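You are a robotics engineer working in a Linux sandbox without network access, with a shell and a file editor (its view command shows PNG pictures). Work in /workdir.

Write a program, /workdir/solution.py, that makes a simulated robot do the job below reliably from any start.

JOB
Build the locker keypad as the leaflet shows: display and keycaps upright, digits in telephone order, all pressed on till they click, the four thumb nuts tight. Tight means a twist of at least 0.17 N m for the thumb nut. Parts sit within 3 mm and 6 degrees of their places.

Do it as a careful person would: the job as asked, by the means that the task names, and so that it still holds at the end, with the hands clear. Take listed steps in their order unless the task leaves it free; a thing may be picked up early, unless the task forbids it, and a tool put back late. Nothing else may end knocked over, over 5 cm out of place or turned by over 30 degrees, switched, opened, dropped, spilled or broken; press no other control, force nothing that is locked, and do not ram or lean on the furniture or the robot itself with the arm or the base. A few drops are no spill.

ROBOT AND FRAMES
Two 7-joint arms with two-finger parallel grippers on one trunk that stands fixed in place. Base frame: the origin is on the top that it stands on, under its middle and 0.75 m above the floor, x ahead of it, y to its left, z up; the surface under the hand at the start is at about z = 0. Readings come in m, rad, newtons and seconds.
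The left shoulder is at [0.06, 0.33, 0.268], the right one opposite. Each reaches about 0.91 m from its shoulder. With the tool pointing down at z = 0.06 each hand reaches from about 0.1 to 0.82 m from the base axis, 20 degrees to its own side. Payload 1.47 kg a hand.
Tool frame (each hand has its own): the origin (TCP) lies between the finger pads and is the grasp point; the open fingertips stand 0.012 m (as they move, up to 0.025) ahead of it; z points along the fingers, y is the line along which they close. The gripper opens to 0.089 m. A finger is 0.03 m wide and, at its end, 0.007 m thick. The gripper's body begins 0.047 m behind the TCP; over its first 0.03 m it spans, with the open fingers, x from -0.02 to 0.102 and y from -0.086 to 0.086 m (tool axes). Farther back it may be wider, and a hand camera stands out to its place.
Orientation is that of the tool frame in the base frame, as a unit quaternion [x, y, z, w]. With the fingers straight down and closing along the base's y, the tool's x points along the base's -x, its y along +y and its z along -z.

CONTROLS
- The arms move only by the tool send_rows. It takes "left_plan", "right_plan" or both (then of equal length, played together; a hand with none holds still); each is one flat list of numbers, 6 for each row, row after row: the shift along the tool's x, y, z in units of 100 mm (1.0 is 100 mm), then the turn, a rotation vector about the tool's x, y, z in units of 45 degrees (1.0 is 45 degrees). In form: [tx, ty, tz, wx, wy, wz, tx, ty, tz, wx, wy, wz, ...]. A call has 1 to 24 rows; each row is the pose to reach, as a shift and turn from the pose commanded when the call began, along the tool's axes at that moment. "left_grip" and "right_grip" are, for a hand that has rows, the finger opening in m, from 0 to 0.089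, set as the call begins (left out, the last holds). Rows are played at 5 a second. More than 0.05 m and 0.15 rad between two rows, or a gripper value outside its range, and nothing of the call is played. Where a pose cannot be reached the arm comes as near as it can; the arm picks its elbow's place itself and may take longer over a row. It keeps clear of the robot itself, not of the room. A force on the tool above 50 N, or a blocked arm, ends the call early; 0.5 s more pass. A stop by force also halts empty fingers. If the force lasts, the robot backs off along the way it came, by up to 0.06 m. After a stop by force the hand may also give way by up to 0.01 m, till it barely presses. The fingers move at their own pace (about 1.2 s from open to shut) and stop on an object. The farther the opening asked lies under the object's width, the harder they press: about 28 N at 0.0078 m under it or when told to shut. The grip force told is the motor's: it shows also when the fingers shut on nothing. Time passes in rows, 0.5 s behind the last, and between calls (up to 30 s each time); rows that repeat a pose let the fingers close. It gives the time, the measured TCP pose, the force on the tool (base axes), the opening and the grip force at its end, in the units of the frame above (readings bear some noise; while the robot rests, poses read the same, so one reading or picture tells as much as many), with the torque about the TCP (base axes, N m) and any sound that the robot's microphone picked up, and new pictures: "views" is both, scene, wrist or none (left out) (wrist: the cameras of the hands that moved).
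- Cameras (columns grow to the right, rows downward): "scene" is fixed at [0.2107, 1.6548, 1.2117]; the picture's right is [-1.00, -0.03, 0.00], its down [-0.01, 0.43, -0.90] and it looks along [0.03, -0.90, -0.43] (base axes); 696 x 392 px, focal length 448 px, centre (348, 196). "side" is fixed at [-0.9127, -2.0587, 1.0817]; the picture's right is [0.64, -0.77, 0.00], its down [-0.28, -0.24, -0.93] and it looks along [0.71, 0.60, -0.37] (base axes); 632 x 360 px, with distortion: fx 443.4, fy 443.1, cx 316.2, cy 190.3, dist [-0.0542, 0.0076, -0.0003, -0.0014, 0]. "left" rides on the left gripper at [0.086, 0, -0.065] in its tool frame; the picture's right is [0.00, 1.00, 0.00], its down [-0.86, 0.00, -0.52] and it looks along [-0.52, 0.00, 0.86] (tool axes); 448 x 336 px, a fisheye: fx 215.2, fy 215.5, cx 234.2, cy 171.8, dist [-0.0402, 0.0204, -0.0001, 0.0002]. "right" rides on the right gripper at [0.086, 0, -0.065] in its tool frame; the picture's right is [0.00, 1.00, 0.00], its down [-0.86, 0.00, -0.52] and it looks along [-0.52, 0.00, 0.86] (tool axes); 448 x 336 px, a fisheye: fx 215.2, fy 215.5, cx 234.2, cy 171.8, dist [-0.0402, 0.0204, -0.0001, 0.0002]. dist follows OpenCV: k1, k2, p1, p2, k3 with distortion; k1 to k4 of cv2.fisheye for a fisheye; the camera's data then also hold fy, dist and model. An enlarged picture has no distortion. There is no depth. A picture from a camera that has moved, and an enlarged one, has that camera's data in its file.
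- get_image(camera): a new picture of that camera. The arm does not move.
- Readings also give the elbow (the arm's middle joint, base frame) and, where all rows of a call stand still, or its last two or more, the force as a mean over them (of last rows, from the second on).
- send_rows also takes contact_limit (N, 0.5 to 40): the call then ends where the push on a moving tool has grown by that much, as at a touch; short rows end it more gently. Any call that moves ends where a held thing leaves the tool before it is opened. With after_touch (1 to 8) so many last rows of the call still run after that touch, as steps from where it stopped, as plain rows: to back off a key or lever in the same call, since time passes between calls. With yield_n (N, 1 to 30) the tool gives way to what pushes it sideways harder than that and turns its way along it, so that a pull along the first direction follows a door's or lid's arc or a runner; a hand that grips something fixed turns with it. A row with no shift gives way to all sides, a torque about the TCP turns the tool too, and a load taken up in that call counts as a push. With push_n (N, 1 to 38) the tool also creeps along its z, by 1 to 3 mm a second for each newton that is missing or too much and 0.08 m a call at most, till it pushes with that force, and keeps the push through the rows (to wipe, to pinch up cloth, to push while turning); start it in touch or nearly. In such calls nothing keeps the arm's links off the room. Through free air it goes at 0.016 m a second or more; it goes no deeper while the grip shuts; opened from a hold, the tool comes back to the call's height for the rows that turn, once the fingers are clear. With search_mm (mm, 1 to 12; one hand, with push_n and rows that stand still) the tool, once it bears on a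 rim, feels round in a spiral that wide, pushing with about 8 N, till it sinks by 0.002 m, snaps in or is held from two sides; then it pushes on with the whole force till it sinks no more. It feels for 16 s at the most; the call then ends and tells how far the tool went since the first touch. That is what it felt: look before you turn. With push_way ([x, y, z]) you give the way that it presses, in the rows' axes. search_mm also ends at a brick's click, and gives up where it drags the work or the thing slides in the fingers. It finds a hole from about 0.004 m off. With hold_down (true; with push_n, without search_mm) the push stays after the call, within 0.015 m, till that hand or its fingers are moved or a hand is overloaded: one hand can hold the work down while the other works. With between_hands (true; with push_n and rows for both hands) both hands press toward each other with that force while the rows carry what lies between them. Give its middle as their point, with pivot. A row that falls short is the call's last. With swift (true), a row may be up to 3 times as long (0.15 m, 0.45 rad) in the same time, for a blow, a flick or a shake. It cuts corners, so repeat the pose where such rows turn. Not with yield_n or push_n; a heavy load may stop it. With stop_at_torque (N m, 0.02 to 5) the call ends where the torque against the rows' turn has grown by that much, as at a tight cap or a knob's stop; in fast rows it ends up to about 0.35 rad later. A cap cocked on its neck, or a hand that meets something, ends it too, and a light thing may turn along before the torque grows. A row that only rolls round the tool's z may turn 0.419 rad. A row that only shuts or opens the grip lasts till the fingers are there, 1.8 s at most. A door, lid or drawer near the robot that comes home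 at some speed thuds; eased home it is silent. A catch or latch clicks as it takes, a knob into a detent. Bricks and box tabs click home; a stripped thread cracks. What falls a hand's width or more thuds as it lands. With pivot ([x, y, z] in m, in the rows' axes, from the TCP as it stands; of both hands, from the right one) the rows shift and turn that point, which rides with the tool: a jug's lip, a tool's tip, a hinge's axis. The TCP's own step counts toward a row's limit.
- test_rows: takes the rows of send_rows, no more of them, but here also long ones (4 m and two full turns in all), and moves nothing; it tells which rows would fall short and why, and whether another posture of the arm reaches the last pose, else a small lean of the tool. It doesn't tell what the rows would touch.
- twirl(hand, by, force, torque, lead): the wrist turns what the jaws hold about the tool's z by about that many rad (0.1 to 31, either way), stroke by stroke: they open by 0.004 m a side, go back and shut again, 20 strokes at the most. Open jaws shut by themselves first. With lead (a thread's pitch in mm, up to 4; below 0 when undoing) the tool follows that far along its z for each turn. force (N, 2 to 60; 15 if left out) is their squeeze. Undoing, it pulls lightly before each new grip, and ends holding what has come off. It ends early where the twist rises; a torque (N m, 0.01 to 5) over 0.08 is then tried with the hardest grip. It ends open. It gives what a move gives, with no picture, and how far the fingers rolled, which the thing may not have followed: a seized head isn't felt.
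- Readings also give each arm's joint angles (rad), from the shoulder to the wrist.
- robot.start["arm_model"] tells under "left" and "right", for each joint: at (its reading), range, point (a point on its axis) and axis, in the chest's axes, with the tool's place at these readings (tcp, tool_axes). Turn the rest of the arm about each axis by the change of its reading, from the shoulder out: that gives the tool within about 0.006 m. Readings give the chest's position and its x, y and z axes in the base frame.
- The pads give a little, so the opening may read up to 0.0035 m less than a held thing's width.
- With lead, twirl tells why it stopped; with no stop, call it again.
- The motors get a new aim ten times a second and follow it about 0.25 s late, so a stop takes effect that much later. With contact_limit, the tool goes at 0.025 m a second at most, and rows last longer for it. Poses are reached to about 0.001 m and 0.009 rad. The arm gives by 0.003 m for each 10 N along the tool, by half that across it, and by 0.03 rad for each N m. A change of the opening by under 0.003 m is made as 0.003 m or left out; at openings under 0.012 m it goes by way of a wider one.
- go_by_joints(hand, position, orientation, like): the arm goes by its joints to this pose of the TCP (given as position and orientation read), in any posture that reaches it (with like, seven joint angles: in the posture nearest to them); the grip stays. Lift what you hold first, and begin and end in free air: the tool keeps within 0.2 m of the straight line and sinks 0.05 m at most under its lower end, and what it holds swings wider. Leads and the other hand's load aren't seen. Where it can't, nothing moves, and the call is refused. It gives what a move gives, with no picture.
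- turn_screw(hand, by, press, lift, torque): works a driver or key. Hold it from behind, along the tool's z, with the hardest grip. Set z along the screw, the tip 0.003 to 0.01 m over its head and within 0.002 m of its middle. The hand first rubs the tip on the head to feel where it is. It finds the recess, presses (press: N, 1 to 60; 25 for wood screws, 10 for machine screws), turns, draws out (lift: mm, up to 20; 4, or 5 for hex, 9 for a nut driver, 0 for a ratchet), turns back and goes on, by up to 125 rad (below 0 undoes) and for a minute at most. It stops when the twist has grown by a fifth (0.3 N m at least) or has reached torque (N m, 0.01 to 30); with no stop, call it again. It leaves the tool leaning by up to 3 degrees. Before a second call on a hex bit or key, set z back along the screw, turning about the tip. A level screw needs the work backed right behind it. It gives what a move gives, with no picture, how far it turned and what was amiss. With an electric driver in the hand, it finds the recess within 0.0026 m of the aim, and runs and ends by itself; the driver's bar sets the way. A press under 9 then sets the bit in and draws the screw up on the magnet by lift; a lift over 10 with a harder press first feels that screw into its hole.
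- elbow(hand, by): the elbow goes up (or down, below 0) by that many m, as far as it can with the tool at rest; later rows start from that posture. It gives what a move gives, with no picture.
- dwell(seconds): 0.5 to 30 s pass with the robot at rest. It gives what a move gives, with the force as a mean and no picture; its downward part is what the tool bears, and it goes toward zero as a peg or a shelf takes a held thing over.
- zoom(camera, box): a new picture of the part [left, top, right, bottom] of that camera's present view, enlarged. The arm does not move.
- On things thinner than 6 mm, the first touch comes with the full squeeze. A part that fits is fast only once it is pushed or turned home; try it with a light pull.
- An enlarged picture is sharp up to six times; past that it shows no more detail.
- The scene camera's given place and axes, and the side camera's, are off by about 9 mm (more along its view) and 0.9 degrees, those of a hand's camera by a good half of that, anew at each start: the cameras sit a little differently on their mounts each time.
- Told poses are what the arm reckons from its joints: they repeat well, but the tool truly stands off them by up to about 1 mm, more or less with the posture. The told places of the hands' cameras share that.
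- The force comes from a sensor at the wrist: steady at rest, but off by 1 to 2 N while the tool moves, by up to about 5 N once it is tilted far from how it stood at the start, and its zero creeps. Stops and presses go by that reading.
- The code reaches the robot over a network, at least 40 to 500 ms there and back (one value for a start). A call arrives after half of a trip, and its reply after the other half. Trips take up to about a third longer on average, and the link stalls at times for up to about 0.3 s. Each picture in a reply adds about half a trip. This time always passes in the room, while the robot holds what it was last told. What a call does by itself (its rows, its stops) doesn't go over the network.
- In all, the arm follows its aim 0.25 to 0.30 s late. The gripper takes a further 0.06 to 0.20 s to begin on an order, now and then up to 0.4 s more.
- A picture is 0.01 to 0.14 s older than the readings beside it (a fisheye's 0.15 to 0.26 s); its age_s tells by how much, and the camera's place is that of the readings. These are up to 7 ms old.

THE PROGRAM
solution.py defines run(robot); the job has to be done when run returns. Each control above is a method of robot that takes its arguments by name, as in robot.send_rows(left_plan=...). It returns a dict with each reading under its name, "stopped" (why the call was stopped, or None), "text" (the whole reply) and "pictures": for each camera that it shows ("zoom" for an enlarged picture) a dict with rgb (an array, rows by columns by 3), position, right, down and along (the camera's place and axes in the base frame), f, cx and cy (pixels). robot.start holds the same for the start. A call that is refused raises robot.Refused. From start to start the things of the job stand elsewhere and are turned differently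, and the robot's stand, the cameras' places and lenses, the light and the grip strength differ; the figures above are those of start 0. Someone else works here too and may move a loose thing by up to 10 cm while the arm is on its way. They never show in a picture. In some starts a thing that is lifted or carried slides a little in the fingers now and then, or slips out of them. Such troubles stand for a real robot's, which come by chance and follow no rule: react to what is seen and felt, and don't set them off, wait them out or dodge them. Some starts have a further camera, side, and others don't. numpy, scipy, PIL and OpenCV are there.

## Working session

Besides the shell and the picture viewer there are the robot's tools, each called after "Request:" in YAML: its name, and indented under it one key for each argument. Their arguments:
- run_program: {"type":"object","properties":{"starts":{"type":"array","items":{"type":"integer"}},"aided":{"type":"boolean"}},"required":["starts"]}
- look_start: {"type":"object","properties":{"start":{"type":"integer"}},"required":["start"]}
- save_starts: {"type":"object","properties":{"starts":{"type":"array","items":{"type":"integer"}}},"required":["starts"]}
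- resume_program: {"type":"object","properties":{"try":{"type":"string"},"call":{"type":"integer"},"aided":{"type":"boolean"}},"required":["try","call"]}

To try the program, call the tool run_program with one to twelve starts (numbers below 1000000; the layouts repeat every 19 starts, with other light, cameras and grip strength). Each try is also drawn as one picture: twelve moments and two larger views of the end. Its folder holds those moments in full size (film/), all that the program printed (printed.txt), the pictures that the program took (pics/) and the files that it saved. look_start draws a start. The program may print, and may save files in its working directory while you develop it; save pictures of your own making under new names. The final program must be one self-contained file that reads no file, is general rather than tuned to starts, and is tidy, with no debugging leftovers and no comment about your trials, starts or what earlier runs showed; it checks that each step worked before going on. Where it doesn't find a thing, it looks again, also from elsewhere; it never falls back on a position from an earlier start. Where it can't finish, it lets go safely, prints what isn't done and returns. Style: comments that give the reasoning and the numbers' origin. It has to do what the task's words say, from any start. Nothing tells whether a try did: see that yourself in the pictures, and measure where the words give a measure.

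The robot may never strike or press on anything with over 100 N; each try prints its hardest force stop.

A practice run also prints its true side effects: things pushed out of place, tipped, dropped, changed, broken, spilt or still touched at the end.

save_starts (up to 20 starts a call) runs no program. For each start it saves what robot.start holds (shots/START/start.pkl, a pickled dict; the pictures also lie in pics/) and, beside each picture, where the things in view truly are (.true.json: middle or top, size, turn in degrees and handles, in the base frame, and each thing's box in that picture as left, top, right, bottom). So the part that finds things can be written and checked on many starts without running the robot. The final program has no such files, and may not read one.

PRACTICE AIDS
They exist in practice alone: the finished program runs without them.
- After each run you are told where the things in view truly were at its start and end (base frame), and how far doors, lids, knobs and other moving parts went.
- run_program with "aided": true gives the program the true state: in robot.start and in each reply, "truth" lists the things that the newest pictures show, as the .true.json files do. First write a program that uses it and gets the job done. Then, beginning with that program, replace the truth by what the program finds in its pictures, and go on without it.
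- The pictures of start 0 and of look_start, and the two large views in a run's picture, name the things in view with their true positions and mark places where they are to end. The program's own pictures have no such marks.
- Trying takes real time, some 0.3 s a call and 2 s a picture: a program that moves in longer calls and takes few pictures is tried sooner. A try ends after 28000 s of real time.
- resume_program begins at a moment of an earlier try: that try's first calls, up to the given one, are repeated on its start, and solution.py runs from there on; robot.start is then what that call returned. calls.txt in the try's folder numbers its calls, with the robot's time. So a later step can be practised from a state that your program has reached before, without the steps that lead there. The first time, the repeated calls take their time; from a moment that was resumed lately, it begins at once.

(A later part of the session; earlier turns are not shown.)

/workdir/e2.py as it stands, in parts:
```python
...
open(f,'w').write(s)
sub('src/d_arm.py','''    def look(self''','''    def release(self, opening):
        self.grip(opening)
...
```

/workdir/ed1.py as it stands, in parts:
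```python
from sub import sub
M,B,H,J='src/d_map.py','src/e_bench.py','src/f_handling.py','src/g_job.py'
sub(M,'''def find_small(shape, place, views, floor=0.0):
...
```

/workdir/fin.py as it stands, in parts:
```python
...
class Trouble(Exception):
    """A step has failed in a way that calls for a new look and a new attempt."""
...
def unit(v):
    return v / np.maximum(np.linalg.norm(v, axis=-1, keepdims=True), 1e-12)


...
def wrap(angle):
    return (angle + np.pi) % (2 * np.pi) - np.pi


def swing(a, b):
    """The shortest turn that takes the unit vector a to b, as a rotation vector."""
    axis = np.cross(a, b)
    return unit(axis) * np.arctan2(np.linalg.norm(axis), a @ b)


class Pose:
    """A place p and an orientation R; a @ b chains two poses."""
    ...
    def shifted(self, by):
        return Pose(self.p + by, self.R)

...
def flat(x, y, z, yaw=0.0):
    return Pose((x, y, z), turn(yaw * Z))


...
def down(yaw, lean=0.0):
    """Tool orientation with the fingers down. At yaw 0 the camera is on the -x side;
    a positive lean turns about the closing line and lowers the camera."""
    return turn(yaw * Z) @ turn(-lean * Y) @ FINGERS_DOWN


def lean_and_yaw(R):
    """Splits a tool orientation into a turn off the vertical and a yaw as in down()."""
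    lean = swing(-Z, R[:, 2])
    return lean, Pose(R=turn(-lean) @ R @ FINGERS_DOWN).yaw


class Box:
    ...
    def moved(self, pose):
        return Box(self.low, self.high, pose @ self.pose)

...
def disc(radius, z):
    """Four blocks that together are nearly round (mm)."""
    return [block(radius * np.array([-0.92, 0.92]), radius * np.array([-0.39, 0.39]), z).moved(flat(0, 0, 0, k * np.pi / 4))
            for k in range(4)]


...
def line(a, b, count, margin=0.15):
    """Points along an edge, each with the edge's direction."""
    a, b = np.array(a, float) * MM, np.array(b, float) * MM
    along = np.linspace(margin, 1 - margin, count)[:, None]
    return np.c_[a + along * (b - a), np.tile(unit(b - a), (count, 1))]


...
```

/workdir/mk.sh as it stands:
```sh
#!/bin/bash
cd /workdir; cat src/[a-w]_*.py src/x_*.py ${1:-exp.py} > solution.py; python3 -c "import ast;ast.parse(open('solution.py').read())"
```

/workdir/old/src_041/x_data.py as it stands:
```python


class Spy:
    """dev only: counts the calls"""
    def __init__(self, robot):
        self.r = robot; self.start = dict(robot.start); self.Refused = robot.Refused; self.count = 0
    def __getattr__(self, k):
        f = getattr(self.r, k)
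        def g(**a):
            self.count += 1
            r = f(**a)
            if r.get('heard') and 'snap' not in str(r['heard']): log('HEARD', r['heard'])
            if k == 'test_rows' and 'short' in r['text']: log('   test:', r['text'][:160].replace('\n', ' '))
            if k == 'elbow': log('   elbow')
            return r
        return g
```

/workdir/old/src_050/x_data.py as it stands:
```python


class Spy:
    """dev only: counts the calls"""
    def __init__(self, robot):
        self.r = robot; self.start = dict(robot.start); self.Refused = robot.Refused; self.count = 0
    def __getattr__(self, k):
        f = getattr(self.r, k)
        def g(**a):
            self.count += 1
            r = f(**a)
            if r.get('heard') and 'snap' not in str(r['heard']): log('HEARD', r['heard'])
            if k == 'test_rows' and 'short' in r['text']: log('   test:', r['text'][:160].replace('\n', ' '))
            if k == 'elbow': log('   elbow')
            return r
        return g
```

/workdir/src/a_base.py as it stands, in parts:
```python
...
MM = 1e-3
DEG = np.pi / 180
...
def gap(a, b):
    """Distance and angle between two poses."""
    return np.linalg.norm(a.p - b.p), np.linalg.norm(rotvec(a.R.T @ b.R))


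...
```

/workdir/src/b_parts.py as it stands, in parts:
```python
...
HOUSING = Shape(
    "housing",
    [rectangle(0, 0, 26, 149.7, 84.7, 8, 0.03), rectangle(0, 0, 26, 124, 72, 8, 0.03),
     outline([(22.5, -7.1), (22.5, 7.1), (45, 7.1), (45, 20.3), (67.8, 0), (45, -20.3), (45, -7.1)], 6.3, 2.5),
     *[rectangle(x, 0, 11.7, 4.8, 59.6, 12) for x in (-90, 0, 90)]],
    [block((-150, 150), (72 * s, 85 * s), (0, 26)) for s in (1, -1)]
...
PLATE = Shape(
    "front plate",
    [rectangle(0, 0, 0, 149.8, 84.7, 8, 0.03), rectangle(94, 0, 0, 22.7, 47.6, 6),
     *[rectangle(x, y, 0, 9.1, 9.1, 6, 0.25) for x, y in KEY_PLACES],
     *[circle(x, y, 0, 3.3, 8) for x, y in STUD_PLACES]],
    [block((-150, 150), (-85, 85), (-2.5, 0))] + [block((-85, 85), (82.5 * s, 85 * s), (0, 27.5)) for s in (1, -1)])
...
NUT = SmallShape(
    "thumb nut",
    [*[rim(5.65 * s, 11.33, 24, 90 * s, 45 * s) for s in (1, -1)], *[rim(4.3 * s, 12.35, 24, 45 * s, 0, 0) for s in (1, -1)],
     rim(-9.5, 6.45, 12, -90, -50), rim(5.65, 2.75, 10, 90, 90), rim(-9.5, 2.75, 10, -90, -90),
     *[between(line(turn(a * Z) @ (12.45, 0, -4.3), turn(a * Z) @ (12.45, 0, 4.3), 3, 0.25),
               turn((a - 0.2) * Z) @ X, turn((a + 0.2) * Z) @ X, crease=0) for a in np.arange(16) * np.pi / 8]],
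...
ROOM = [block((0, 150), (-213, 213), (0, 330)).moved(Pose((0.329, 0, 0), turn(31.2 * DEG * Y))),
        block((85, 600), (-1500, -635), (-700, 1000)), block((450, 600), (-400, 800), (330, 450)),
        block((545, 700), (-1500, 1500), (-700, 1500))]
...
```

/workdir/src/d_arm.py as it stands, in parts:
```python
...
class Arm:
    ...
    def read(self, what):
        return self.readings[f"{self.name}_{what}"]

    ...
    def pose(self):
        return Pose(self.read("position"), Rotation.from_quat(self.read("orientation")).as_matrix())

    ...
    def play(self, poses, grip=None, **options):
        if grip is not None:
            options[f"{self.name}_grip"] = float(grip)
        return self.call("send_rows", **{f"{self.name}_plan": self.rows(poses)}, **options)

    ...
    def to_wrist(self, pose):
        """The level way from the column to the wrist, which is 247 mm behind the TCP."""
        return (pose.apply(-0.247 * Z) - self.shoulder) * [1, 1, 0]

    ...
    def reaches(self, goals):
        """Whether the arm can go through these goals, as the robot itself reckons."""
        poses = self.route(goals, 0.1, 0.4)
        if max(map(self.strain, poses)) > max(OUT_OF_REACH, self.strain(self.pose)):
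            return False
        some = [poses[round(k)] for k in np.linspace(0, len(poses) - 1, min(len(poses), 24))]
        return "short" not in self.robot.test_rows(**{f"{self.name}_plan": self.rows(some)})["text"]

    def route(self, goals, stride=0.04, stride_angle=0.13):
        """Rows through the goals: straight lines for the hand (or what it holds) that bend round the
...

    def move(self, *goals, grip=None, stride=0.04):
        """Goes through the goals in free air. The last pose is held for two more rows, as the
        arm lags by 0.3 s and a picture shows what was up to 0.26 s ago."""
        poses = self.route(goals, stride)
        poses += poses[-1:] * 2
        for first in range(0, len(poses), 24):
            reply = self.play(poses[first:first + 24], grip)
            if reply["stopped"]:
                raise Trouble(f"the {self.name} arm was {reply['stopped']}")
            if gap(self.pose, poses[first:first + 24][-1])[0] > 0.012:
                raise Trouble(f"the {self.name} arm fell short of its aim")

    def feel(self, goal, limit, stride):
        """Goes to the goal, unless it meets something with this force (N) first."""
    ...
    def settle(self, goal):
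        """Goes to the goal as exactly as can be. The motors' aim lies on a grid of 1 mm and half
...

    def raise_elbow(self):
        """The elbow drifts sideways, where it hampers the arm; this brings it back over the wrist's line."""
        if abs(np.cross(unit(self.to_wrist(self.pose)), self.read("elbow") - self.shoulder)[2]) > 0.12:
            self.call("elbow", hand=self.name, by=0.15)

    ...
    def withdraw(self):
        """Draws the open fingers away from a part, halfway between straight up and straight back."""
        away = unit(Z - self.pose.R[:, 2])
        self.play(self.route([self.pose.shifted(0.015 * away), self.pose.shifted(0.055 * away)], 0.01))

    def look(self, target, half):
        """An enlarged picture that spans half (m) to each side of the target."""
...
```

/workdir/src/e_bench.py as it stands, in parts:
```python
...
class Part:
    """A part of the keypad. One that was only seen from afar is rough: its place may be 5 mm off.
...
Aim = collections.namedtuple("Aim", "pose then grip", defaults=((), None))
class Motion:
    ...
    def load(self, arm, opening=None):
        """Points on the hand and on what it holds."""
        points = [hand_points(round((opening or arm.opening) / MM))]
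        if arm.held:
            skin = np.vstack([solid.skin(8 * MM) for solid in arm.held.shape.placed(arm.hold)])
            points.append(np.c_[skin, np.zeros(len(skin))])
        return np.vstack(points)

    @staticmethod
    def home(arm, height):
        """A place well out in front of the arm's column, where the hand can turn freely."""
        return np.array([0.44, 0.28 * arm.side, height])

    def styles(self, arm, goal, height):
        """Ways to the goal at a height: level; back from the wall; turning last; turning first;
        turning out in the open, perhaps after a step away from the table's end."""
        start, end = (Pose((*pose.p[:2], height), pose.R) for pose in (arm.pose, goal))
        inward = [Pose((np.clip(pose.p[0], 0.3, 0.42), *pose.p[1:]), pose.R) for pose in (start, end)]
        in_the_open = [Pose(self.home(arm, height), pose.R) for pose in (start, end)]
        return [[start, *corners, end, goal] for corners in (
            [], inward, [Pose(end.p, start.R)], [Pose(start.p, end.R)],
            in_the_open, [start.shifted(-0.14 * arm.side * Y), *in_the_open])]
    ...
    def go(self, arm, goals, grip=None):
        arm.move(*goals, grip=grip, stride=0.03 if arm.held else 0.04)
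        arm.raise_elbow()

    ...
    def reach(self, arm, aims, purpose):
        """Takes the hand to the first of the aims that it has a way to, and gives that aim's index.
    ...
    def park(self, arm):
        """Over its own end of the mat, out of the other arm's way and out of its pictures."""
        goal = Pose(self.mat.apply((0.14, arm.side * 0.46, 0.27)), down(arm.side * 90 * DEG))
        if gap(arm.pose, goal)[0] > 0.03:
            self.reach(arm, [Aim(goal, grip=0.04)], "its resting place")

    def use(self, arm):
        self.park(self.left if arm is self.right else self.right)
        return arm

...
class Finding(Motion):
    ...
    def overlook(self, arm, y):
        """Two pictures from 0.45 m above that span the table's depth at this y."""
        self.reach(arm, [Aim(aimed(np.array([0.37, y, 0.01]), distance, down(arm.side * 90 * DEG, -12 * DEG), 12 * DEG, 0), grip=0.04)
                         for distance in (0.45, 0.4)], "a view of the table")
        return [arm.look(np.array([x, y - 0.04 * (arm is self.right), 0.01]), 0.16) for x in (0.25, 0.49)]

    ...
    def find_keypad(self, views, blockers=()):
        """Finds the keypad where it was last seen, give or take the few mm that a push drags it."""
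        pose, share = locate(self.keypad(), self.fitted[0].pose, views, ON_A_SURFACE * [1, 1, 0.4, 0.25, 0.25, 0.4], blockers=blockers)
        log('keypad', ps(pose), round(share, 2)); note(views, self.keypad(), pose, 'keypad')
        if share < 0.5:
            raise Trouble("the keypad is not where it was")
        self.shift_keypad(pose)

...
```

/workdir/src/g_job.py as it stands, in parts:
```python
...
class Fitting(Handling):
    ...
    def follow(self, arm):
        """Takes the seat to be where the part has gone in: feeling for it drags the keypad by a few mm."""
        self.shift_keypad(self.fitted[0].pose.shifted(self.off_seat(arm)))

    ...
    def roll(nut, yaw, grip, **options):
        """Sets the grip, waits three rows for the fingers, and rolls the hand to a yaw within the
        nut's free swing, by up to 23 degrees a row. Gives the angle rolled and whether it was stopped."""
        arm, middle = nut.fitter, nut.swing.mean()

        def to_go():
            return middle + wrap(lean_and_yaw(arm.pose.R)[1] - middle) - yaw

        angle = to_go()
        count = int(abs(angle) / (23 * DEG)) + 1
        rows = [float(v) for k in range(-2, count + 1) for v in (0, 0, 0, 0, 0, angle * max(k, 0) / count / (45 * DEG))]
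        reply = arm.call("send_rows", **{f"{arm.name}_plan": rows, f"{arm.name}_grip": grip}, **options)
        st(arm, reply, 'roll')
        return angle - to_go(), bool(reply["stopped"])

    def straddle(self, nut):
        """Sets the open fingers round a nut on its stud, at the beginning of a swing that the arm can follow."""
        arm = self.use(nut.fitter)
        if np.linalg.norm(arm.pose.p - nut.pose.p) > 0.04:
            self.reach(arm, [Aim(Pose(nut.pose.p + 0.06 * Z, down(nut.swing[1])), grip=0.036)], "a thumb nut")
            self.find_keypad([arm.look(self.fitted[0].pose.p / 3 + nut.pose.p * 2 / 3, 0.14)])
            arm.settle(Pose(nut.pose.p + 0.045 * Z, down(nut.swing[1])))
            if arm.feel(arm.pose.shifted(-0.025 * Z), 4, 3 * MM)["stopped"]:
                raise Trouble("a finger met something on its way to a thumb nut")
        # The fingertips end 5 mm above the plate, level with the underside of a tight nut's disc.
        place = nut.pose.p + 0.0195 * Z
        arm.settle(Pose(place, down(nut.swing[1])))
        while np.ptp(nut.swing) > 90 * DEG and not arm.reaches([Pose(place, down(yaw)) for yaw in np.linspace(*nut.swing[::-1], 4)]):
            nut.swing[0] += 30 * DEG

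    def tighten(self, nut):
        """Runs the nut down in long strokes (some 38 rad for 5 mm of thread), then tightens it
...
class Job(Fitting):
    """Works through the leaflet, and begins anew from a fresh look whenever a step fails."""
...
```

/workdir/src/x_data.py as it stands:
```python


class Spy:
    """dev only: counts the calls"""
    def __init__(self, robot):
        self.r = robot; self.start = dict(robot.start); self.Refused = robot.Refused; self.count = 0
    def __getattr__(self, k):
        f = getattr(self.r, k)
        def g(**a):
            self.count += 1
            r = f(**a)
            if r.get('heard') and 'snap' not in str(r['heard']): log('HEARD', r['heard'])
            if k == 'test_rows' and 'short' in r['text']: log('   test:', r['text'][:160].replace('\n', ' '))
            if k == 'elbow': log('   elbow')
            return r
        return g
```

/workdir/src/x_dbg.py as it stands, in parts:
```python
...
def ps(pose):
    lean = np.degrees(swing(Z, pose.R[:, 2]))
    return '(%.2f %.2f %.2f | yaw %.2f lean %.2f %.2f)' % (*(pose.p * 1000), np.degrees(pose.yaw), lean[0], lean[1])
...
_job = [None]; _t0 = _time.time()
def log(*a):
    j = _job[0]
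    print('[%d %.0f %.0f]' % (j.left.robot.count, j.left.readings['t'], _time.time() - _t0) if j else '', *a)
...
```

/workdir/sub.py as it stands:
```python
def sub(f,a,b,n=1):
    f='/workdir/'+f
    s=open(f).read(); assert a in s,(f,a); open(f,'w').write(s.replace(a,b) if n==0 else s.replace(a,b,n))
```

```bash
cd /workdir; grep -h "leant\|blocked" runs/027_start5/printed.txt | cut -c1-250 | head -3; python3 - <<'E'
from sub import sub
sub('src/d_arm.py','''    def move(self, *goals, grip=None, stride=0.04):
        """Goes through the goals in free air. The last pose is held for two more rows, as the
        arm lags by 0.3 s and a picture shows what was up to 0.26 s ago."""
        poses = self.route(goals, stride)
        poses += poses[-1:] * 2
        for first in range(0, len(poses), 24):
            reply = self.play(poses[first:first + 24], grip)
            if reply["stopped"]:
                raise Trouble(f"the {self.name} arm was {reply['stopped']}")
            if gap(self.pose, poses[first:first + 24][-1])[0] > 0.012:
                raise Trouble(f"the {self.name} arm fell short of its aim")
''','''    def move(self, *goals, grip=None, stride=0.04, wary=False):
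        """Goes through the goals in free air. The last pose is held for two more rows, as the
        arm lags by 0.3 s and a picture shows what was up to 0.26 s ago. The elbow drifts by
        up to 6 mm a row as the hand turns; a wary move keeps it within 0.13 m of upright."""
        poses, count = self.route(goals, stride), 8 if wary else 24
        poses += poses[-1:] * 2
        for first in range(0, len(poses), count):
            if wary:
                self.raise_elbow(0.08)
            reply = self.play(poses[first:first + count], grip)
            if reply["stopped"]:
                raise Trouble(f"the {self.name} arm was {reply['stopped']}")
            distance, angle = gap(self.pose, poses[first:first + count][-1])
            if distance > 0.012 or angle > 0.15:
                raise Trouble(f"the {self.name} arm fell short of its aim")
''')
sub('src/d_arm.py','''    def raise_elbow(self):
        """The elbow drifts sideways, where it hampers the arm; this brings it back over the wrist's line."""
        if abs(np.cross(unit(self.to_wrist(self.pose)), self.read("elbow") - self.shoulder)[2]) > 0.12:
''','''    def raise_elbow(self, allowed=0.12):
        """The elbow drifts sideways, where it hampers the arm; this brings it back over the wrist's line."""
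        if abs(np.cross(unit(self.to_wrist(self.pose)), self.read("elbow") - self.shoulder)[2]) > allowed:
''')
sub('src/e_bench.py','''        arm.move(*goals, grip=grip, stride=0.03 if arm.held else 0.04)
''','''        """Within a forearm's length of the parcel locker, an elbow that is out would bring the arm against it."""
        wary = arm is self.right and any(pose.p[1] < self.mat.p[1] - 0.3 for pose in (arm.pose, *goals))
        arm.move(*goals, grip=grip, stride=0.03 if arm.held else 0.04, wary=wary)
''')
sub('src/g_job.py','''        nut's free swing, by up to 23 degrees a row. Gives the angle rolled and whether it was stopped."""
        arm, middle = nut.fitter, nut.swing.mean()

        def to_go():
            return middle + wrap(lean_and_yaw(arm.pose.R)[1] - middle) - yaw

        angle = to_go()
''','''        nut's free swing, by up to 23 degrees a row. Gives the angle rolled and whether it was stopped."""
        arm, before = nut.fitter, self.yaw_in_swing(nut)
        angle = before - yaw
''')
sub('src/g_job.py','''    @staticmethod
    def roll(nut, yaw, grip, **options):''','''    @staticmethod
    def yaw_in_swing(nut):
        """The yaw of the hand at a nut, counted on from the middle of its swing."""
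        return nut.swing.mean() + wrap(lean_and_yaw(nut.fitter.pose.R)[1] - nut.swing.mean())

    def roll(self, nut, yaw, grip, **options):''')
sub('src/g_job.py','''        return angle - to_go(), bool(reply["stopped"])''','''        return before - self.yaw_in_swing(nut), bool(reply["stopped"])''')
sub('src/g_job.py','''        """Sets the open fingers round a nut on its stud, at the beginning of a swing that the arm can follow."""
        arm = self.use(nut.fitter)
        if np.linalg.norm(arm.pose.p - nut.pose.p) > 0.04:
            self.reach(arm, [Aim(Pose(nut.pose.p + 0.06 * Z, down(nut.swing[1])), grip=0.036)], "a thumb nut")
            self.find_keypad([arm.look(self.fitted[0].pose.p / 3 + nut.pose.p * 2 / 3, 0.14)])
            arm.settle(Pose(nut.pose.p + 0.045 * Z, down(nut.swing[1])))
            if arm.feel(arm.pose.shifted(-0.025 * Z), 4, 3 * MM)["stopped"]:
                raise Trouble("a finger met something on its way to a thumb nut")
        # The fingertips end 5 mm above the plate, level with the underside of a tight nut's disc.
        place = nut.pose.p + 0.0195 * Z
        arm.settle(Pose(place, down(nut.swing[1])))
        while np.ptp(nut.swing) > 90 * DEG and not arm.reaches([Pose(place, down(yaw)) for yaw in np.linspace(*nut.swing[::-1], 4)]):
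            nut.swing[0] += 30 * DEG
''','''        """Sets the open fingers round a nut on its stud, and narrows its swing to what the arm can follow."""
        arm = self.use(nut.fitter)
        if np.linalg.norm(arm.pose.p - nut.pose.p) > 0.04:
            yaws = np.interp((0.5, 0.3, 0.7), (0, 1), nut.swing)
            self.reach(arm, [Aim(Pose(nut.pose.p + 0.06 * Z, down(yaw)), grip=0.036) for yaw in yaws], "a thumb nut")
            self.find_keypad([arm.look(self.fitted[0].pose.p / 3 + nut.pose.p * 2 / 3, 0.14)])
            arm.settle(Pose(nut.pose.p + 0.045 * Z, down(self.yaw_in_swing(nut))))
            if arm.feel(arm.pose.shifted(-0.025 * Z), 4, 3 * MM)["stopped"]:
                raise Trouble("a finger met something on its way to a thumb nut")
        # The fingertips end 5 mm above the plate, level with the underside of a tight nut's disc.
        place, here = nut.pose.p + 0.0195 * Z, self.yaw_in_swing(nut)
        arm.settle(Pose(place, down(here)))
        # The robot keeps the wrist well off the other arm's shoulder, so the swing is
        # tried out 25 mm higher, where the fingers have to get in order to leave the nut.
        for end, _ in itertools.product((0, 1), range(8)):
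            if not arm.reaches([Pose(place + 0.025 * Z, down(yaw)) for yaw in np.linspace(here, nut.swing[end], 3)]):
                nut.swing[end] += 0.2 * (here - nut.swing[end])
        log('swing', np.degrees(nut.swing), np.degrees(here))
''')
sub('src/g_job.py','''        for end, _ in itertools.product((0, 1), range(8)):
            if not arm.reaches([Pose(place + 0.025 * Z, down(yaw)) for yaw in np.linspace(here, nut.swing[end], 3)]):
                nut.swing[end] += 0.2 * (here - nut.swing[end])
''','''        for end in (0, 1):
            for _ in range(8):
                if arm.reaches([Pose(place + 0.025 * Z, down(yaw)) for yaw in np.linspace(here, nut.swing[end], 3)]):
                    break
                nut.swing[end] += 0.2 * (here - nut.swing[end])
''')
sub('src/x_data.py','''            if k == 'elbow': log('   elbow')
''','''            if k == 'elbow': log('   elbow')
            if k != 'test_rows':
                for l in r.get('text', '').split('\\n'):
                    if 'leant' in l or 'out of reach' in l: log('LEANT' if 'leant' in l else 'SHORT', l[:200], r.get('right_elbow'), r.get('right_position'))
            j = _job[0]
            if j and j.mat is not None and 'right_elbow' in r and 'right_orientation' in r:
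                w = np.array(r['right_position']) - 0.247 * Rotation.from_quat(r['right_orientation']).as_matrix()[:, 2]
                room = ROOM[1].moved(j.mat).distance(np.linspace(r['right_elbow'], w, 20)).min()
                if room < 0.075 and k != 'zoom' and k != 'test_rows': log('NEARLOCKER', round(room, 3), r['right_elbow'], w.round(3))
''')
E
sed -n '/def tighten/,/raise Trouble("a thumb nut does not/p' src/g_job.py; python3 - <<'E'
import numpy as np
e=np.array([0.0829,-0.5921]);w=np.array([0.371,-0.360]);c=np.array([0.285,-0.455])
P=np.linspace(e,w,200); d=np.hypot(np.maximum(c[0]-P[:,0],0),np.maximum(P[:,1]-c[1],0)); print(d.min())
E
```

```text
<run_path>.Trouble: the right arm was stopped in row 2 (right hand): the arm was blocked; the commanded pose is now the measured one
    def tighten(self, nut):
        """Runs the nut down in long strokes (some 38 rad for 5 mm of thread), then tightens it
        with the hardest grip to 0.25 N m, half as much again as it needs."""
        self.straddle(nut)
        arm, (low, high) = nut.fitter, nut.swing
        for _ in range(int(70 / (high - low)) + 1):
            angle, stopped = self.roll(nut, low, 0.02, stop_at_torque=0.1)
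            nut.turned += angle
            if arm.opening < 0.0215:
                break
            if stopped:
                self.roll(nut, nut.swing.mean(), 0.034)
                reply = arm.call("twirl", hand=arm.name, by=1.5, force=30, torque=0.25, lead=0.8)
                st(arm, reply, 'twirl'); log('turned', nut.turned)
                if "torque" in str(reply["stopped"]):
                    if nut.turned > 15:
                        return
                    # Tight so soon, it is cocked on the thread: it is turned back for a new start.
                    self.roll(nut, low, 0.034)
                    nut.turned += self.roll(nut, high, 0.017)[0]
            self.roll(nut, high, 0.034)
        self.fitted.remove(nut)
        raise Trouble("a thumb nut does not run down its stud")
0.02002666783466455
```

```bash
cd /workdir; cat > expk.py <<'E'


def run(robot):
    robot = Spy(robot)
    d = _pickle.load(open('/workdir/runs/044_start106/ck549.pkl', 'rb'))
    robot.start['pictures'] = dict(zip(('left', 'right'), d['lens']))
    job = _job[0] = Job(robot); arm = job.right
    job.mat = flat(0.2, 0.18, 0.012)
    job.fitted = [Part(HOUSING, flat(0.3615, 0.18, 0.012)), Part(PLATE, flat(0.3615, 0.18, 0.0405))]
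    p = arm.pose.p
    arm.move(Pose(p, down(204 * DEG)))
    nut = Part(NUT, flat(*p[:2], 0.054)); nut.fitter = arm; nut.swing = np.radians([94., 314.]); job.fitted.append(nut)
    job.tighten(nut)
    arm.withdraw(); log(ps(arm.pose))
    job.park(arm); log(ps(arm.pose))
    arm.move(Pose((0.4, -0.19, 0.09), down(-117 * DEG)))
    job.overlook(arm, 0.18 - 0.43); log(ps(arm.pose), arm.read('elbow'))
    for yaw in (30, 330, 30):
        job.reach(arm, [Aim(Pose((0.36, -0.3, 0.15), down(yaw * DEG)))], 'x'); log(ps(arm.pose), arm.read('elbow'))
        job.overlook(arm, 0.18 - 0.43); log(ps(arm.pose), arm.read('elbow'))
E
./mk.sh expk.py
```

```text
(no output)
```

Request:
resume_program:
  try: "050_start168"
  call: 436

```text
start 168: the program ran to its end; ended at 1016 s after 100 calls; force stops 0; side effects: none; picture: runs/055_start168/film.png
truly, at the start (base frame, m): grey keypad housing middle [0.37, 0.18, 0.032], turned -90.0 degrees; green circuit board middle [0.36, -0.01, 0.025], turned -90.0 degrees; front plate middle [0.37, 0.415, 0.035], turned -90.0 degrees; display middle [0.485, 0.583, 0.021], turned 9.0 degrees; thumb nut middle [0.183, 0.516, 0.008], turned 128.0 degrees; thumb nut middle [0.208, 0.666, 0.008], turned 0.0 degrees; thumb nut middle [0.167, 0.446, 0.008], turned 55.0 degrees; thumb nut middle [0.267, 0.644, 0.008], turned -84.0 degrees; one keycap middle [0.444, -0.168, 0.02], turned -156.0 degrees; two keycap middle [0.235, -0.156, 0.02], turned 89.0 degrees; three keycap middle [0.559, -0.194, 0.02], turned -6.0 degrees; four keycap middle [0.169, -0.264, 0.008], turned -81.0 degrees; five keycap middle [0.404, -0.223, 0.02], turned 56.0 degrees; six keycap middle [0.186, -0.065, 0.015], turned 167.0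 degrees; seven keycap middle [0.344, -0.181, 0.02], turned 32.0 degrees; eight keycap middle [0.534, -0.142, 0.02], turned -116.0 degrees
truly, at the end (base frame, m): grey keypad housing middle [0.37, 0.18, 0.032], turned -90.0 degrees; green circuit board middle [0.361, 0.18, 0.037], turned -90.0 degrees; front plate middle [0.362, 0.18, 0.053], turned -90.0 degrees; display middle [0.455, 0.18, 0.035], turned -90.0 degrees; thumb nut middle [0.225, 0.114, 0.048], turned 57.0 degrees; thumb nut middle [0.499, 0.115, 0.048], turned -2.0 degrees; one keycap middle [0.444, -0.168, 0.02], turned -156.0 degrees; two keycap middle [0.235, -0.156, 0.02], turned 89.0 degrees; three keycap middle [0.559, -0.194, 0.02], turned -6.0 degrees; four keycap middle [0.169, -0.264, 0.008], turned -81.0 degrees; five keycap middle [0.404, -0.223, 0.02], turned 56.0 degrees; six keycap middle [0.186, -0.065, 0.015], turned 167.0 degrees; seven keycap middle [0.344, -0.181, 0.02], turned 32.0 degrees; eight keycap middle [0.534, -0.142, 0.02], turned -116.0 degrees; nine keycap middle [0.513, -0.277, 0.017], turned -140.0 degrees; clear keycap middle [0.173, -0.133, 0.008], turned -153.0 degrees
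truly, parts that move: middle left locker door turns from 0 (shut) to 100 (open) degrees: 0 at the start, 0 to 0 on the way, 0 at the end
t 940.0 right [224.5 246.3  73.3] F [-0.4, -0.08, -0.2] M [0.0, -0.08, -0.01] open 0.0373 gf 0.1 STOP the twist at the wrist rose to the torque asked for {'fingers rolled': 0.349, 'strokes': 2}
[46 940 189] turned 38.3716171226069
[47 940 191] SHORT right hand out of reach, approached as far as the arm can: row 7 (row 7: the arm would meet the other arm; short by 0.011 m and 0.0 rad) [0.0981, -0.137, 0.4919] [0.2243, 0.2464, 0.1175]
[47 942 191] (224.30 246.40 117.50 | yaw 126.87 lean -131.56 -122.48)
[51 947 196]    elbow
[51 947 196] SHORT right hand out of reach, approached as far as the arm can: row 1 [-0.0491, -0.4269, 0.5281] [0.3275, -0.2216, 0.2637]
[52 950 197] (340.10 -279.50 282.20 | yaw -90.00 lean 179.68 -0.25)
[55 952 202] NEARLOCKER 0.069 [-0.0419, -0.4389, 0.5252] [ 0.37 -0.37  0.62]
[56 954 203]    elbow
[56 954 203] SHORT right hand out of reach, approached as far as the arm can: row 1 [-0.049, -0.3769, 0.5413] [0.37, -0.3207, 0.3785]
[59 957 206] (369.90 -320.70 378.60 | yaw -93.10 lean -167.92 4.54) [-0.05, -0.3771, 0.5411]
[65 966 216]    elbow
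[65 966 216] SHORT right hand out of reach, approached as far as the arm can: row 1 [-0.0429, -0.2982, 0.545] [0.3608, -0.302, 0.175]
[66 969 218] (359.60 -299.90 149.90 | yaw -126.87 lean -134.58 -119.15) [-0.0328, -0.284, 0.5471]
[72 978 228]    elbow
[72 978 228] SHORT right hand out of reach, approached as far as the arm can: row 1 [-0.053, -0.346, 0.543] [0.3693, -0.3177, 0.3523]
[75 982 231] (369.30 -321.10 379.00 | yaw -92.31 lean -167.87 3.74) [-0.05, -0.3639, 0.542]
[78 986 235] (359.10 -300.20 150.90 | yaw 180.00 lean -173.53 46.53) [-0.0252, -0.3861, 0.548]
[83 990 240] (370.70 -320.50 378.40 | yaw -89.21 lean -168.22 -0.92) [-0.048, -0.363, 0.5439]
[89 999 249]    elbow
[89 999 249] SHORT right hand out of reach, approached as far as the arm can: row 1 [-0.0439, -0.2671, 0.54] [0.3608, -0.3023, 0.1752]
[90 1002 251] (360.20 -300.30 150.10 | yaw -90.00 lean -90.20 -155.58) [-0.033, -0.252, 0.5401]
[92 1002 252]    elbow
[92 1002 252] SHORT right hand out of reach, approached as far as the arm can: row 1 [-0.0331, -0.2791, 0.5462] [0.3601, -0.3003, 0.1502]
[97 1012 260]    elbow
[97 1012 260] SHORT right hand out of reach, approached as far as the arm can: row 1 [-0.0511, -0.401, 0.5351] [0.3695, -0.3188, 0.353]
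[98 1013 261] NEARLOCKER 0.073 [-0.0429, -0.4201, 0.5321] [ 0.37 -0.37  0.62]
[100 1015 263] (369.30 -321.00 378.50 | yaw -86.90 lean -167.93 -4.42) [-0.0429, -0.4201, 0.5321]
```

```bash
cd /workdir; python3 - <<'E'
from sub import sub
sub('src/x_data.py',"if k != 'test_rows':","if k not in ('test_rows', 'zoom'):")
sub('src/x_data.py',"if 'leant' in l or 'out of reach' in l:","if 'leant' in l or 'out of reach' in l and k != 'elbow':")
E
./mk.sh; grep -n "^RESUME" solution.py
```

```text
2135:RESUME = None
```

Request:
run_program:
  starts: [168,170,164,156,154,157,159,162]

```text
start 168: the program ran to its end; ended at 1720 s after 1029 calls; force stops 0; side effects: none; picture: runs/056_start168/film.png
truly, at the start (base frame, m): grey keypad housing middle [0.37, 0.18, 0.032], turned -90.0 degrees; green circuit board middle [0.36, -0.01, 0.025], turned -90.0 degrees; front plate middle [0.37, 0.415, 0.035], turned -90.0 degrees; display middle [0.485, 0.583, 0.021], turned 9.0 degrees; thumb nut middle [0.183, 0.516, 0.008], turned 128.0 degrees; thumb nut middle [0.208, 0.666, 0.008], turned 0.0 degrees; thumb nut middle [0.167, 0.446, 0.008], turned 55.0 degrees; thumb nut middle [0.267, 0.644, 0.008], turned -84.0 degrees; one keycap middle [0.444, -0.168, 0.02], turned -156.0 degrees; two keycap middle [0.235, -0.156, 0.02], turned 89.0 degrees; three keycap middle [0.559, -0.194, 0.02], turned -6.0 degrees; four keycap middle [0.169, -0.264, 0.008], turned -81.0 degrees; five keycap middle [0.404, -0.223, 0.02], turned 56.0 degrees; six keycap middle [0.186, -0.065, 0.015], turned 167.0 degrees; seven keycap middle [0.344, -0.181, 0.02], turned 32.0 degrees; eight keycap middle [0.534, -0.142, 0.02], turned -116.0 degrees
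truly, at the end (base frame, m): grey keypad housing middle [0.369, 0.18, 0.032], turned -90.0 degrees; green circuit board middle [0.361, 0.18, 0.037], turned -90.0 degrees; front plate middle [0.361, 0.181, 0.053], turned -90.0 degrees; display middle [0.455, 0.18, 0.035], turned -90.0 degrees; thumb nut middle [0.224, 0.115, 0.048], turned 56.0 degrees; thumb nut middle [0.498, 0.114, 0.048], turned 29.0 degrees; thumb nut middle [0.224, 0.247, 0.048], turned -154.0 degrees; thumb nut middle [0.498, 0.246, 0.048], turned 57.0 degrees; one keycap middle [0.401, 0.224, 0.051], turned -90.0 degrees; two keycap middle [0.401, 0.18, 0.051], turned -91.0 degrees; three keycap middle [0.401, 0.136, 0.051], turned -90.0 degrees; four keycap middle [0.357, 0.224, 0.051], turned -90.0 degrees; five keycap middle [0.357, 0.18, 0.051], turned -90.0 degrees; six keycap middle [0.357, 0.136, 0.051], turned -91.0 degrees; seven keycap middle [0.313, 0.224, 0.051], turned -90.0 degrees; eight keycap middle [0.313, 0.18, 0.051], turned -90.0 degrees
END [] 1720.2

start 170: the program ran to its end; ended at 1524 s after 898 calls; force stops 0; side effects: none; picture: runs/056_start170/film.png
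truly, at the start (base frame, m): grey keypad housing middle [0.37, 0.18, 0.032], turned -90.0 degrees; green circuit board middle [0.36, -0.01, 0.025], turned -90.0 degrees; front plate middle [0.37, 0.415, 0.035], turned -90.0 degrees; display middle [0.566, 0.593, 0.021], turned -73.0 degrees; thumb nut middle [0.164, 0.614, 0.008], turned 103.0 degrees; thumb nut middle [0.187, 0.485, 0.008], turned -85.0 degrees; thumb nut middle [0.237, 0.584, 0.02], turned -76.0 degrees; thumb nut middle [0.187, 0.397, 0.008], turned -113.0 degrees; one keycap middle [0.462, -0.288, 0.014], turned -110.0 degrees; two keycap middle [0.344, -0.125, 0.02], turned 58.0 degrees; three keycap middle [0.552, -0.113, 0.02], turned 19.0 degrees; four keycap middle [0.255, -0.175, 0.02], turned 36.0 degrees; five keycap middle [0.515, -0.196, 0.02], turned 67.0 degrees; six keycap middle [0.337, -0.256, 0.02], turned -65.0 degrees; seven keycap middle [0.179, -0.177, 0.008], turned 102.0 degrees; eight keycap middle [0.351, -0.181, 0.02], turned 40.0 degrees
truly, at the end (base frame, m): grey keypad housing middle [0.367, 0.18, 0.032], turned -90.0 degrees; green circuit board middle [0.358, 0.179, 0.037], turned -90.0 degrees; front plate middle [0.359, 0.179, 0.053], turned -90.0 degrees; display middle [0.452, 0.18, 0.035], turned -90.0 degrees; thumb nut middle [0.222, 0.245, 0.048], turned -40.0 degrees; thumb nut middle [0.222, 0.113, 0.048], turned -169.0 degrees; thumb nut middle [0.496, 0.246, 0.048], turned 151.0 degrees; thumb nut middle [0.496, 0.114, 0.048], turned 116.0 degrees; one keycap middle [0.398, 0.223, 0.051], turned -90.0 degrees; two keycap middle [0.398, 0.179, 0.051], turned -90.0 degrees; three keycap middle [0.399, 0.135, 0.051], turned -90.0 degrees; four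 keycap middle [0.354, 0.223, 0.051], turned -90.0 degrees; five keycap middle [0.354, 0.179, 0.051], turned -90.0 degrees; six keycap middle [0.355, 0.135, 0.051], turned -90.0 degrees; seven keycap middle [0.31, 0.223, 0.051], turned -90.0 degrees; eight keycap middle [0.31, 0.179, 0.051], turned -90.0 degrees
END [] 1524.1

start 164: the program ran to its end; ended at 1671 s after 902 calls; force stops 0; side effects: none; picture: runs/056_start164/film.png
truly, at the start (base frame, m): grey keypad housing middle [0.37, 0.18, 0.032], turned -90.0 degrees; green circuit board middle [0.36, -0.01, 0.025], turned -90.0 degrees; front plate middle [0.37, 0.415, 0.035], turned -90.0 degrees; display middle [0.513, 0.644, 0.018], turned 117.0 degrees; thumb nut middle [0.177, 0.36, 0.008], turned 25.0 degrees; thumb nut middle [0.17, 0.61, 0.008], turned -118.0 degrees; thumb nut middle [0.184, 0.453, 0.008], turned -22.0 degrees; thumb nut middle [0.281, 0.595, 0.02], turned 66.0 degrees; one keycap middle [0.465, -0.121, 0.02], turned -48.0 degrees; two keycap middle [0.188, -0.059, 0.015], turned 93.0 degrees; three keycap middle [0.57, -0.063, 0.02], turned 147.0 degrees; four keycap middle [0.282, -0.195, 0.02], turned -6.0 degrees; five keycap middle [0.474, -0.29, 0.008], turned 94.0 degrees; six keycap middle [0.169, 0.13, 0.008], turned 94.0 degrees; seven keycap middle [0.264, -0.135, 0.02], turned -41.0 degrees; eight keycap middle [0.517, -0.129, 0.02], turned 115.0 degrees
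truly, at the end (base frame, m): grey keypad housing middle [0.37, 0.18, 0.032], turned -90.0 degrees; green circuit board middle [0.361, 0.179, 0.037], turned -90.0 degrees; front plate middle [0.362, 0.179, 0.053], turned -90.0 degrees; display middle [0.455, 0.179, 0.035], turned -90.0 degrees; thumb nut middle [0.225, 0.113, 0.048], turned -32.0 degrees; thumb nut middle [0.224, 0.245, 0.048], turned 59.0 degrees; thumb nut middle [0.499, 0.114, 0.048], turned -175.0 degrees; thumb nut middle [0.498, 0.246, 0.048], turned 116.0 degrees; one keycap middle [0.401, 0.223, 0.051], turned -90.0 degrees; two keycap middle [0.401, 0.179, 0.051], turned -90.0 degrees; three keycap middle [0.401, 0.135, 0.051], turned -90.0 degrees; four keycap middle [0.357, 0.223, 0.051], turned -90.0 degrees; five keycap middle [0.357, 0.179, 0.051], turned -90.0 degrees; six keycap middle [0.357, 0.135, 0.051], turned -90.0 degrees; seven keycap middle [0.313, 0.223, 0.051], turned -90.0 degrees; eight keycap middle [0.313, 0.179, 0.051], turned -89.0 degrees
END [] 1670.5

start 156: the program ran to its end; ended at 1647 s after 945 calls; force stops 0; side effects: none; picture: runs/056_start156/film.png
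truly, at the start (base frame, m): grey keypad housing middle [0.37, 0.18, 0.032], turned -90.0 degrees; green circuit board middle [0.36, -0.01, 0.025], turned -90.0 degrees; front plate middle [0.37, 0.415, 0.035], turned -90.0 degrees; display middle [0.568, 0.569, 0.021], turned -83.0 degrees; thumb nut middle [0.164, 0.27, 0.008], turned -168.0 degrees; thumb nut middle [0.178, 0.415, 0.008], turned -132.0 degrees; thumb nut middle [0.174, 0.487, 0.008], turned -70.0 degrees; thumb nut middle [0.162, 0.599, 0.008], turned -96.0 degrees; one keycap middle [0.535, -0.125, 0.02], turned 155.0 degrees; two keycap middle [0.224, -0.203, 0.02], turned 116.0 degrees; three keycap middle [0.36, -0.252, 0.02], turned 44.0 degrees; four keycap middle [0.184, -0.042, 0.015], turned -44.0 degrees; five keycap middle [0.512, -0.191, 0.02], turned 145.0 degrees; six keycap middle [0.171, -0.179, 0.008], turned 95.0 degrees; seven keycap middle [0.275, -0.288, 0.008], turned 175.0 degrees; eight keycap middle [0.547, -0.285, 0.014], turned 170.0 degrees
truly, at the end (base frame, m): grey keypad housing middle [0.37, 0.18, 0.032], turned -90.0 degrees; green circuit board middle [0.362, 0.18, 0.037], turned -90.0 degrees; front plate middle [0.361, 0.18, 0.053], turned -90.0 degrees; display middle [0.456, 0.18, 0.035], turned -90.0 degrees; thumb nut middle [0.225, 0.114, 0.048], turned -77.0 degrees; thumb nut middle [0.499, 0.247, 0.048], turned 121.0 degrees; thumb nut middle [0.499, 0.115, 0.048], turned 115.0 degrees; thumb nut middle [0.225, 0.246, 0.048], turned 45.0 degrees; one keycap middle [0.402, 0.224, 0.051], turned -91.0 degrees; two keycap middle [0.402, 0.18, 0.051], turned -90.0 degrees; three keycap middle [0.401, 0.136, 0.051], turned -90.0 degrees; four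 keycap middle [0.358, 0.224, 0.051], turned -90.0 degrees; five keycap middle [0.358, 0.18, 0.051], turned -90.0 degrees; six keycap middle [0.357, 0.136, 0.051], turned -90.0 degrees; seven keycap middle [0.314, 0.224, 0.051], turned -91.0 degrees; eight keycap middle [0.314, 0.18, 0.051], turned -90.0 degrees
END [] 1646.8

start 154: the program ran to its end; ended at 1542 s after 908 calls; force stops 0; side effects: none; picture: runs/056_start154/film.png
truly, at the start (base frame, m): grey keypad housing middle [0.37, 0.08, 0.032], turned -90.0 degrees; green circuit board middle [0.36, -0.11, 0.025], turned -90.0 degrees; front plate middle [0.37, 0.315, 0.035], turned -90.0 degrees; display middle [0.524, 0.542, 0.019], turned -141.0 degrees; thumb nut middle [0.19, 0.301, 0.01], turned 89.0 degrees; thumb nut middle [0.184, 0.361, 0.008], turned 61.0 degrees; thumb nut middle [0.308, 0.201, 0.02], turned -113.0 degrees; thumb nut middle [0.213, 0.452, 0.02], turned 76.0 degrees; one keycap middle [0.428, -0.294, 0.02], turned -41.0 degrees; two keycap middle [0.171, -0.187, 0.008], turned 175.0 degrees; three keycap middle [0.543, -0.238, 0.02], turned 63.0 degrees; four keycap middle [0.249, -0.388, 0.008], turned 94.0 degrees; five keycap middle [0.436, -0.361, 0.02], turned 168.0 degrees; six keycap middle [0.306, -0.378, 0.017], turned 19.0 degrees; seven keycap middle [0.168, 0.034, 0.008], turned -52.0 degrees; eight keycap middle [0.49, -0.303, 0.02], turned -77.0 degrees
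truly, at the end (base frame, m): grey keypad housing middle [0.371, 0.081, 0.032], turned -90.0 degrees; green circuit board middle [0.363, 0.081, 0.037], turned -90.0 degrees; front plate middle [0.362, 0.081, 0.053], turned -90.0 degrees; display middle [0.457, 0.081, 0.035], turned -90.0 degrees; thumb nut middle [0.225, 0.147, 0.048], turned 164.0 degrees; thumb nut middle [0.226, 0.015, 0.048], turned -74.0 degrees; thumb nut middle [0.499, 0.148, 0.048], turned 11.0 degrees; thumb nut middle [0.5, 0.016, 0.048], turned -78.0 degrees; one keycap middle [0.403, 0.125, 0.051], turned -90.0 degrees; two keycap middle [0.403, 0.081, 0.051], turned -90.0 degrees; three keycap middle [0.403, 0.037, 0.051], turned -90.0 degrees; four keycap middle [0.359, 0.125, 0.051], turned -90.0 degrees; five keycap middle [0.359, 0.081, 0.051], turned -90.0 degrees; six keycap middle [0.359, 0.037, 0.051], turned -90.0 degrees; seven keycap middle [0.315, 0.125, 0.051], turned -90.0 degrees; eight keycap middle [0.315, 0.081, 0.051], turned -90.0 degrees
END [] 1541.9

start 157: the program ran to its end; ended at 1650 s after 955 calls; force stops 0; side effects: none; picture: runs/056_start157/film.png
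truly, at the start (base frame, m): grey keypad housing middle [0.37, 0.08, 0.032], turned -90.0 degrees; green circuit board middle [0.36, -0.11, 0.025], turned -90.0 degrees; front plate middle [0.37, 0.315, 0.035], turned -90.0 degrees; display middle [0.488, 0.436, 0.021], turned -5.0 degrees; thumb nut middle [0.168, 0.499, 0.008], turned -119.0 degrees; thumb nut middle [0.326, 0.494, 0.02], turned 82.0 degrees; thumb nut middle [0.177, 0.255, 0.012], turned 88.0 degrees; thumb nut middle [0.169, 0.427, 0.008], turned -38.0 degrees; one keycap middle [0.397, -0.335, 0.02], turned 124.0 degrees; two keycap middle [0.311, -0.384, 0.014], turned -173.0 degrees; three keycap middle [0.558, -0.353, 0.02], turned 71.0 degrees; four keycap middle [0.249, -0.215, 0.02], turned -145.0 degrees; five keycap middle [0.489, -0.327, 0.02], turned 0.0 degrees; six keycap middle [0.179, 0.048, 0.008], turned 24.0 degrees; seven keycap middle [0.168, -0.22, 0.008], turned 173.0 degrees; eight keycap middle [0.524, -0.232, 0.02], turned -29.0 degrees
truly, at the end (base frame, m): grey keypad housing middle [0.37, 0.081, 0.032], turned -90.0 degrees; green circuit board middle [0.361, 0.081, 0.037], turned -90.0 degrees; front plate middle [0.362, 0.081, 0.053], turned -90.0 degrees; display middle [0.455, 0.081, 0.035], turned -90.0 degrees; thumb nut middle [0.225, 0.014, 0.048], turned 117.0 degrees; thumb nut middle [0.498, 0.147, 0.048], turned -136.0 degrees; thumb nut middle [0.499, 0.015, 0.048], turned 169.0 degrees; thumb nut middle [0.224, 0.146, 0.048], turned -132.0 degrees; one keycap middle [0.401, 0.125, 0.051], turned -90.0 degrees; two keycap middle [0.401, 0.081, 0.051], turned -90.0 degrees; three keycap middle [0.401, 0.037, 0.051], turned -90.0 degrees; four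 keycap middle [0.357, 0.125, 0.051], turned -90.0 degrees; five keycap middle [0.357, 0.081, 0.051], turned -90.0 degrees; six keycap middle [0.357, 0.037, 0.051], turned -90.0 degrees; seven keycap middle [0.313, 0.125, 0.051], turned -90.0 degrees; eight keycap middle [0.313, 0.081, 0.051], turned -89.0 degrees
END [] 1649.8

start 159: the program ran to its end; ended at 1666 s after 897 calls; force stops 0; side effects: none; picture: runs/056_start159/film.png
truly, at the start (base frame, m): grey keypad housing middle [0.37, -0.02, 0.032], turned -90.0 degrees; green circuit board middle [0.36, -0.21, 0.025], turned -90.0 degrees; front plate middle [0.37, 0.215, 0.035], turned -90.0 degrees; display middle [0.404, 0.376, 0.021], turned 80.0 degrees; thumb nut middle [0.301, 0.403, 0.02], turned -160.0 degrees; thumb nut middle [0.322, 0.349, 0.02], turned 109.0 degrees; thumb nut middle [0.162, 0.221, 0.008], turned -110.0 degrees; thumb nut middle [0.175, 0.354, 0.008], turned -17.0 degrees; one keycap middle [0.489, -0.361, 0.02], turned -79.0 degrees; two keycap middle [0.179, -0.377, 0.008], turned 95.0 degrees; three keycap middle [0.422, -0.489, 0.008], turned 154.0 degrees; four keycap middle [0.207, -0.44, 0.02], turned -169.0 degrees; five keycap middle [0.414, -0.325, 0.02], turned -113.0 degrees; six keycap middle [0.307, -0.335, 0.02], turned 162.0 degrees; seven keycap middle [0.207, -0.32, 0.02], turned -127.0 degrees; eight keycap middle [0.566, -0.325, 0.02], turned -151.0 degrees
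truly, at the end (base frame, m): grey keypad housing middle [0.37, -0.02, 0.032], turned -90.0 degrees; green circuit board middle [0.361, -0.021, 0.037], turned -90.0 degrees; front plate middle [0.362, -0.02, 0.053], turned -90.0 degrees; display middle [0.455, -0.021, 0.035], turned -90.0 degrees; thumb nut middle [0.498, -0.087, 0.048], turned 102.0 degrees; thumb nut middle [0.499, 0.045, 0.048], turned -164.0 degrees; thumb nut middle [0.224, -0.086, 0.048], turned -32.0 degrees; thumb nut middle [0.225, 0.046, 0.048], turned -79.0 degrees; one keycap middle [0.402, 0.023, 0.051], turned -90.0 degrees; two keycap middle [0.401, -0.021, 0.051], turned -90.0 degrees; three keycap middle [0.401, -0.065, 0.051], turned -90.0 degrees; four keycap middle [0.358, 0.023, 0.051], turned -90.0 degrees; five keycap middle [0.357, -0.021, 0.051], turned -90.0 degrees; six keycap middle [0.357, -0.065, 0.051], turned -90.0 degrees; seven keycap middle [0.314, 0.023, 0.051], turned -90.0 degrees; eight keycap middle [0.313, -0.021, 0.051], turned -90.0 degrees
END [] 1665.9

start 162: the program ran to its end; ended at 1601 s after 836 calls; force stops 0; side effects: none; picture: runs/056_start162/film.png
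truly, at the start (base frame, m): grey keypad housing middle [0.37, -0.02, 0.032], turned -90.0 degrees; green circuit board middle [0.36, -0.21, 0.025], turned -90.0 degrees; front plate middle [0.37, 0.215, 0.035], turned -90.0 degrees; display middle [0.501, 0.362, 0.021], turned 52.0 degrees; thumb nut middle [0.215, 0.392, 0.02], turned 80.0 degrees; thumb nut middle [0.172, 0.181, 0.008], turned -127.0 degrees; thumb nut middle [0.337, 0.443, 0.008], turned 0.0 degrees; thumb nut middle [0.287, 0.402, 0.02], turned 43.0 degrees; one keycap middle [0.429, -0.448, 0.02], turned 23.0 degrees; two keycap middle [0.309, -0.387, 0.02], turned -20.0 degrees; three keycap middle [0.356, -0.487, 0.008], turned -5.0 degrees; four keycap middle [0.305, -0.482, 0.014], turned 1.0 degrees; five keycap middle [0.514, -0.391, 0.02], turned 30.0 degrees; six keycap middle [0.231, -0.336, 0.02], turned 78.0 degrees; seven keycap middle [0.294, -0.323, 0.02], turned -169.0 degrees; eight keycap middle [0.523, -0.31, 0.02], turned -76.0 degrees
truly, at the end (base frame, m): grey keypad housing middle [0.37, -0.018, 0.032], turned -90.0 degrees; green circuit board middle [0.363, -0.018, 0.037], turned -90.0 degrees; front plate middle [0.362, -0.018, 0.053], turned -90.0 degrees; display middle [0.457, -0.018, 0.035], turned -90.0 degrees; thumb nut middle [0.226, 0.049, 0.048], turned -32.0 degrees; thumb nut middle [0.225, -0.083, 0.048], turned -25.0 degrees; thumb nut middle [0.5, 0.047, 0.048], turned 124.0 degrees; thumb nut middle [0.499, -0.085, 0.048], turned -49.0 degrees; one keycap middle [0.403, 0.026, 0.051], turned -90.0 degrees; two keycap middle [0.403, -0.018, 0.051], turned -90.0 degrees; three keycap middle [0.403, -0.062, 0.051], turned -90.0 degrees; four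 keycap middle [0.359, 0.026, 0.051], turned -90.0 degrees; five keycap middle [0.359, -0.018, 0.051], turned -90.0 degrees; six keycap middle [0.359, -0.062, 0.051], turned -90.0 degrees; seven keycap middle [0.315, 0.026, 0.051], turned -90.0 degrees; eight keycap middle [0.315, -0.018, 0.051], turned -90.0 degrees
END [] 1600.9
```

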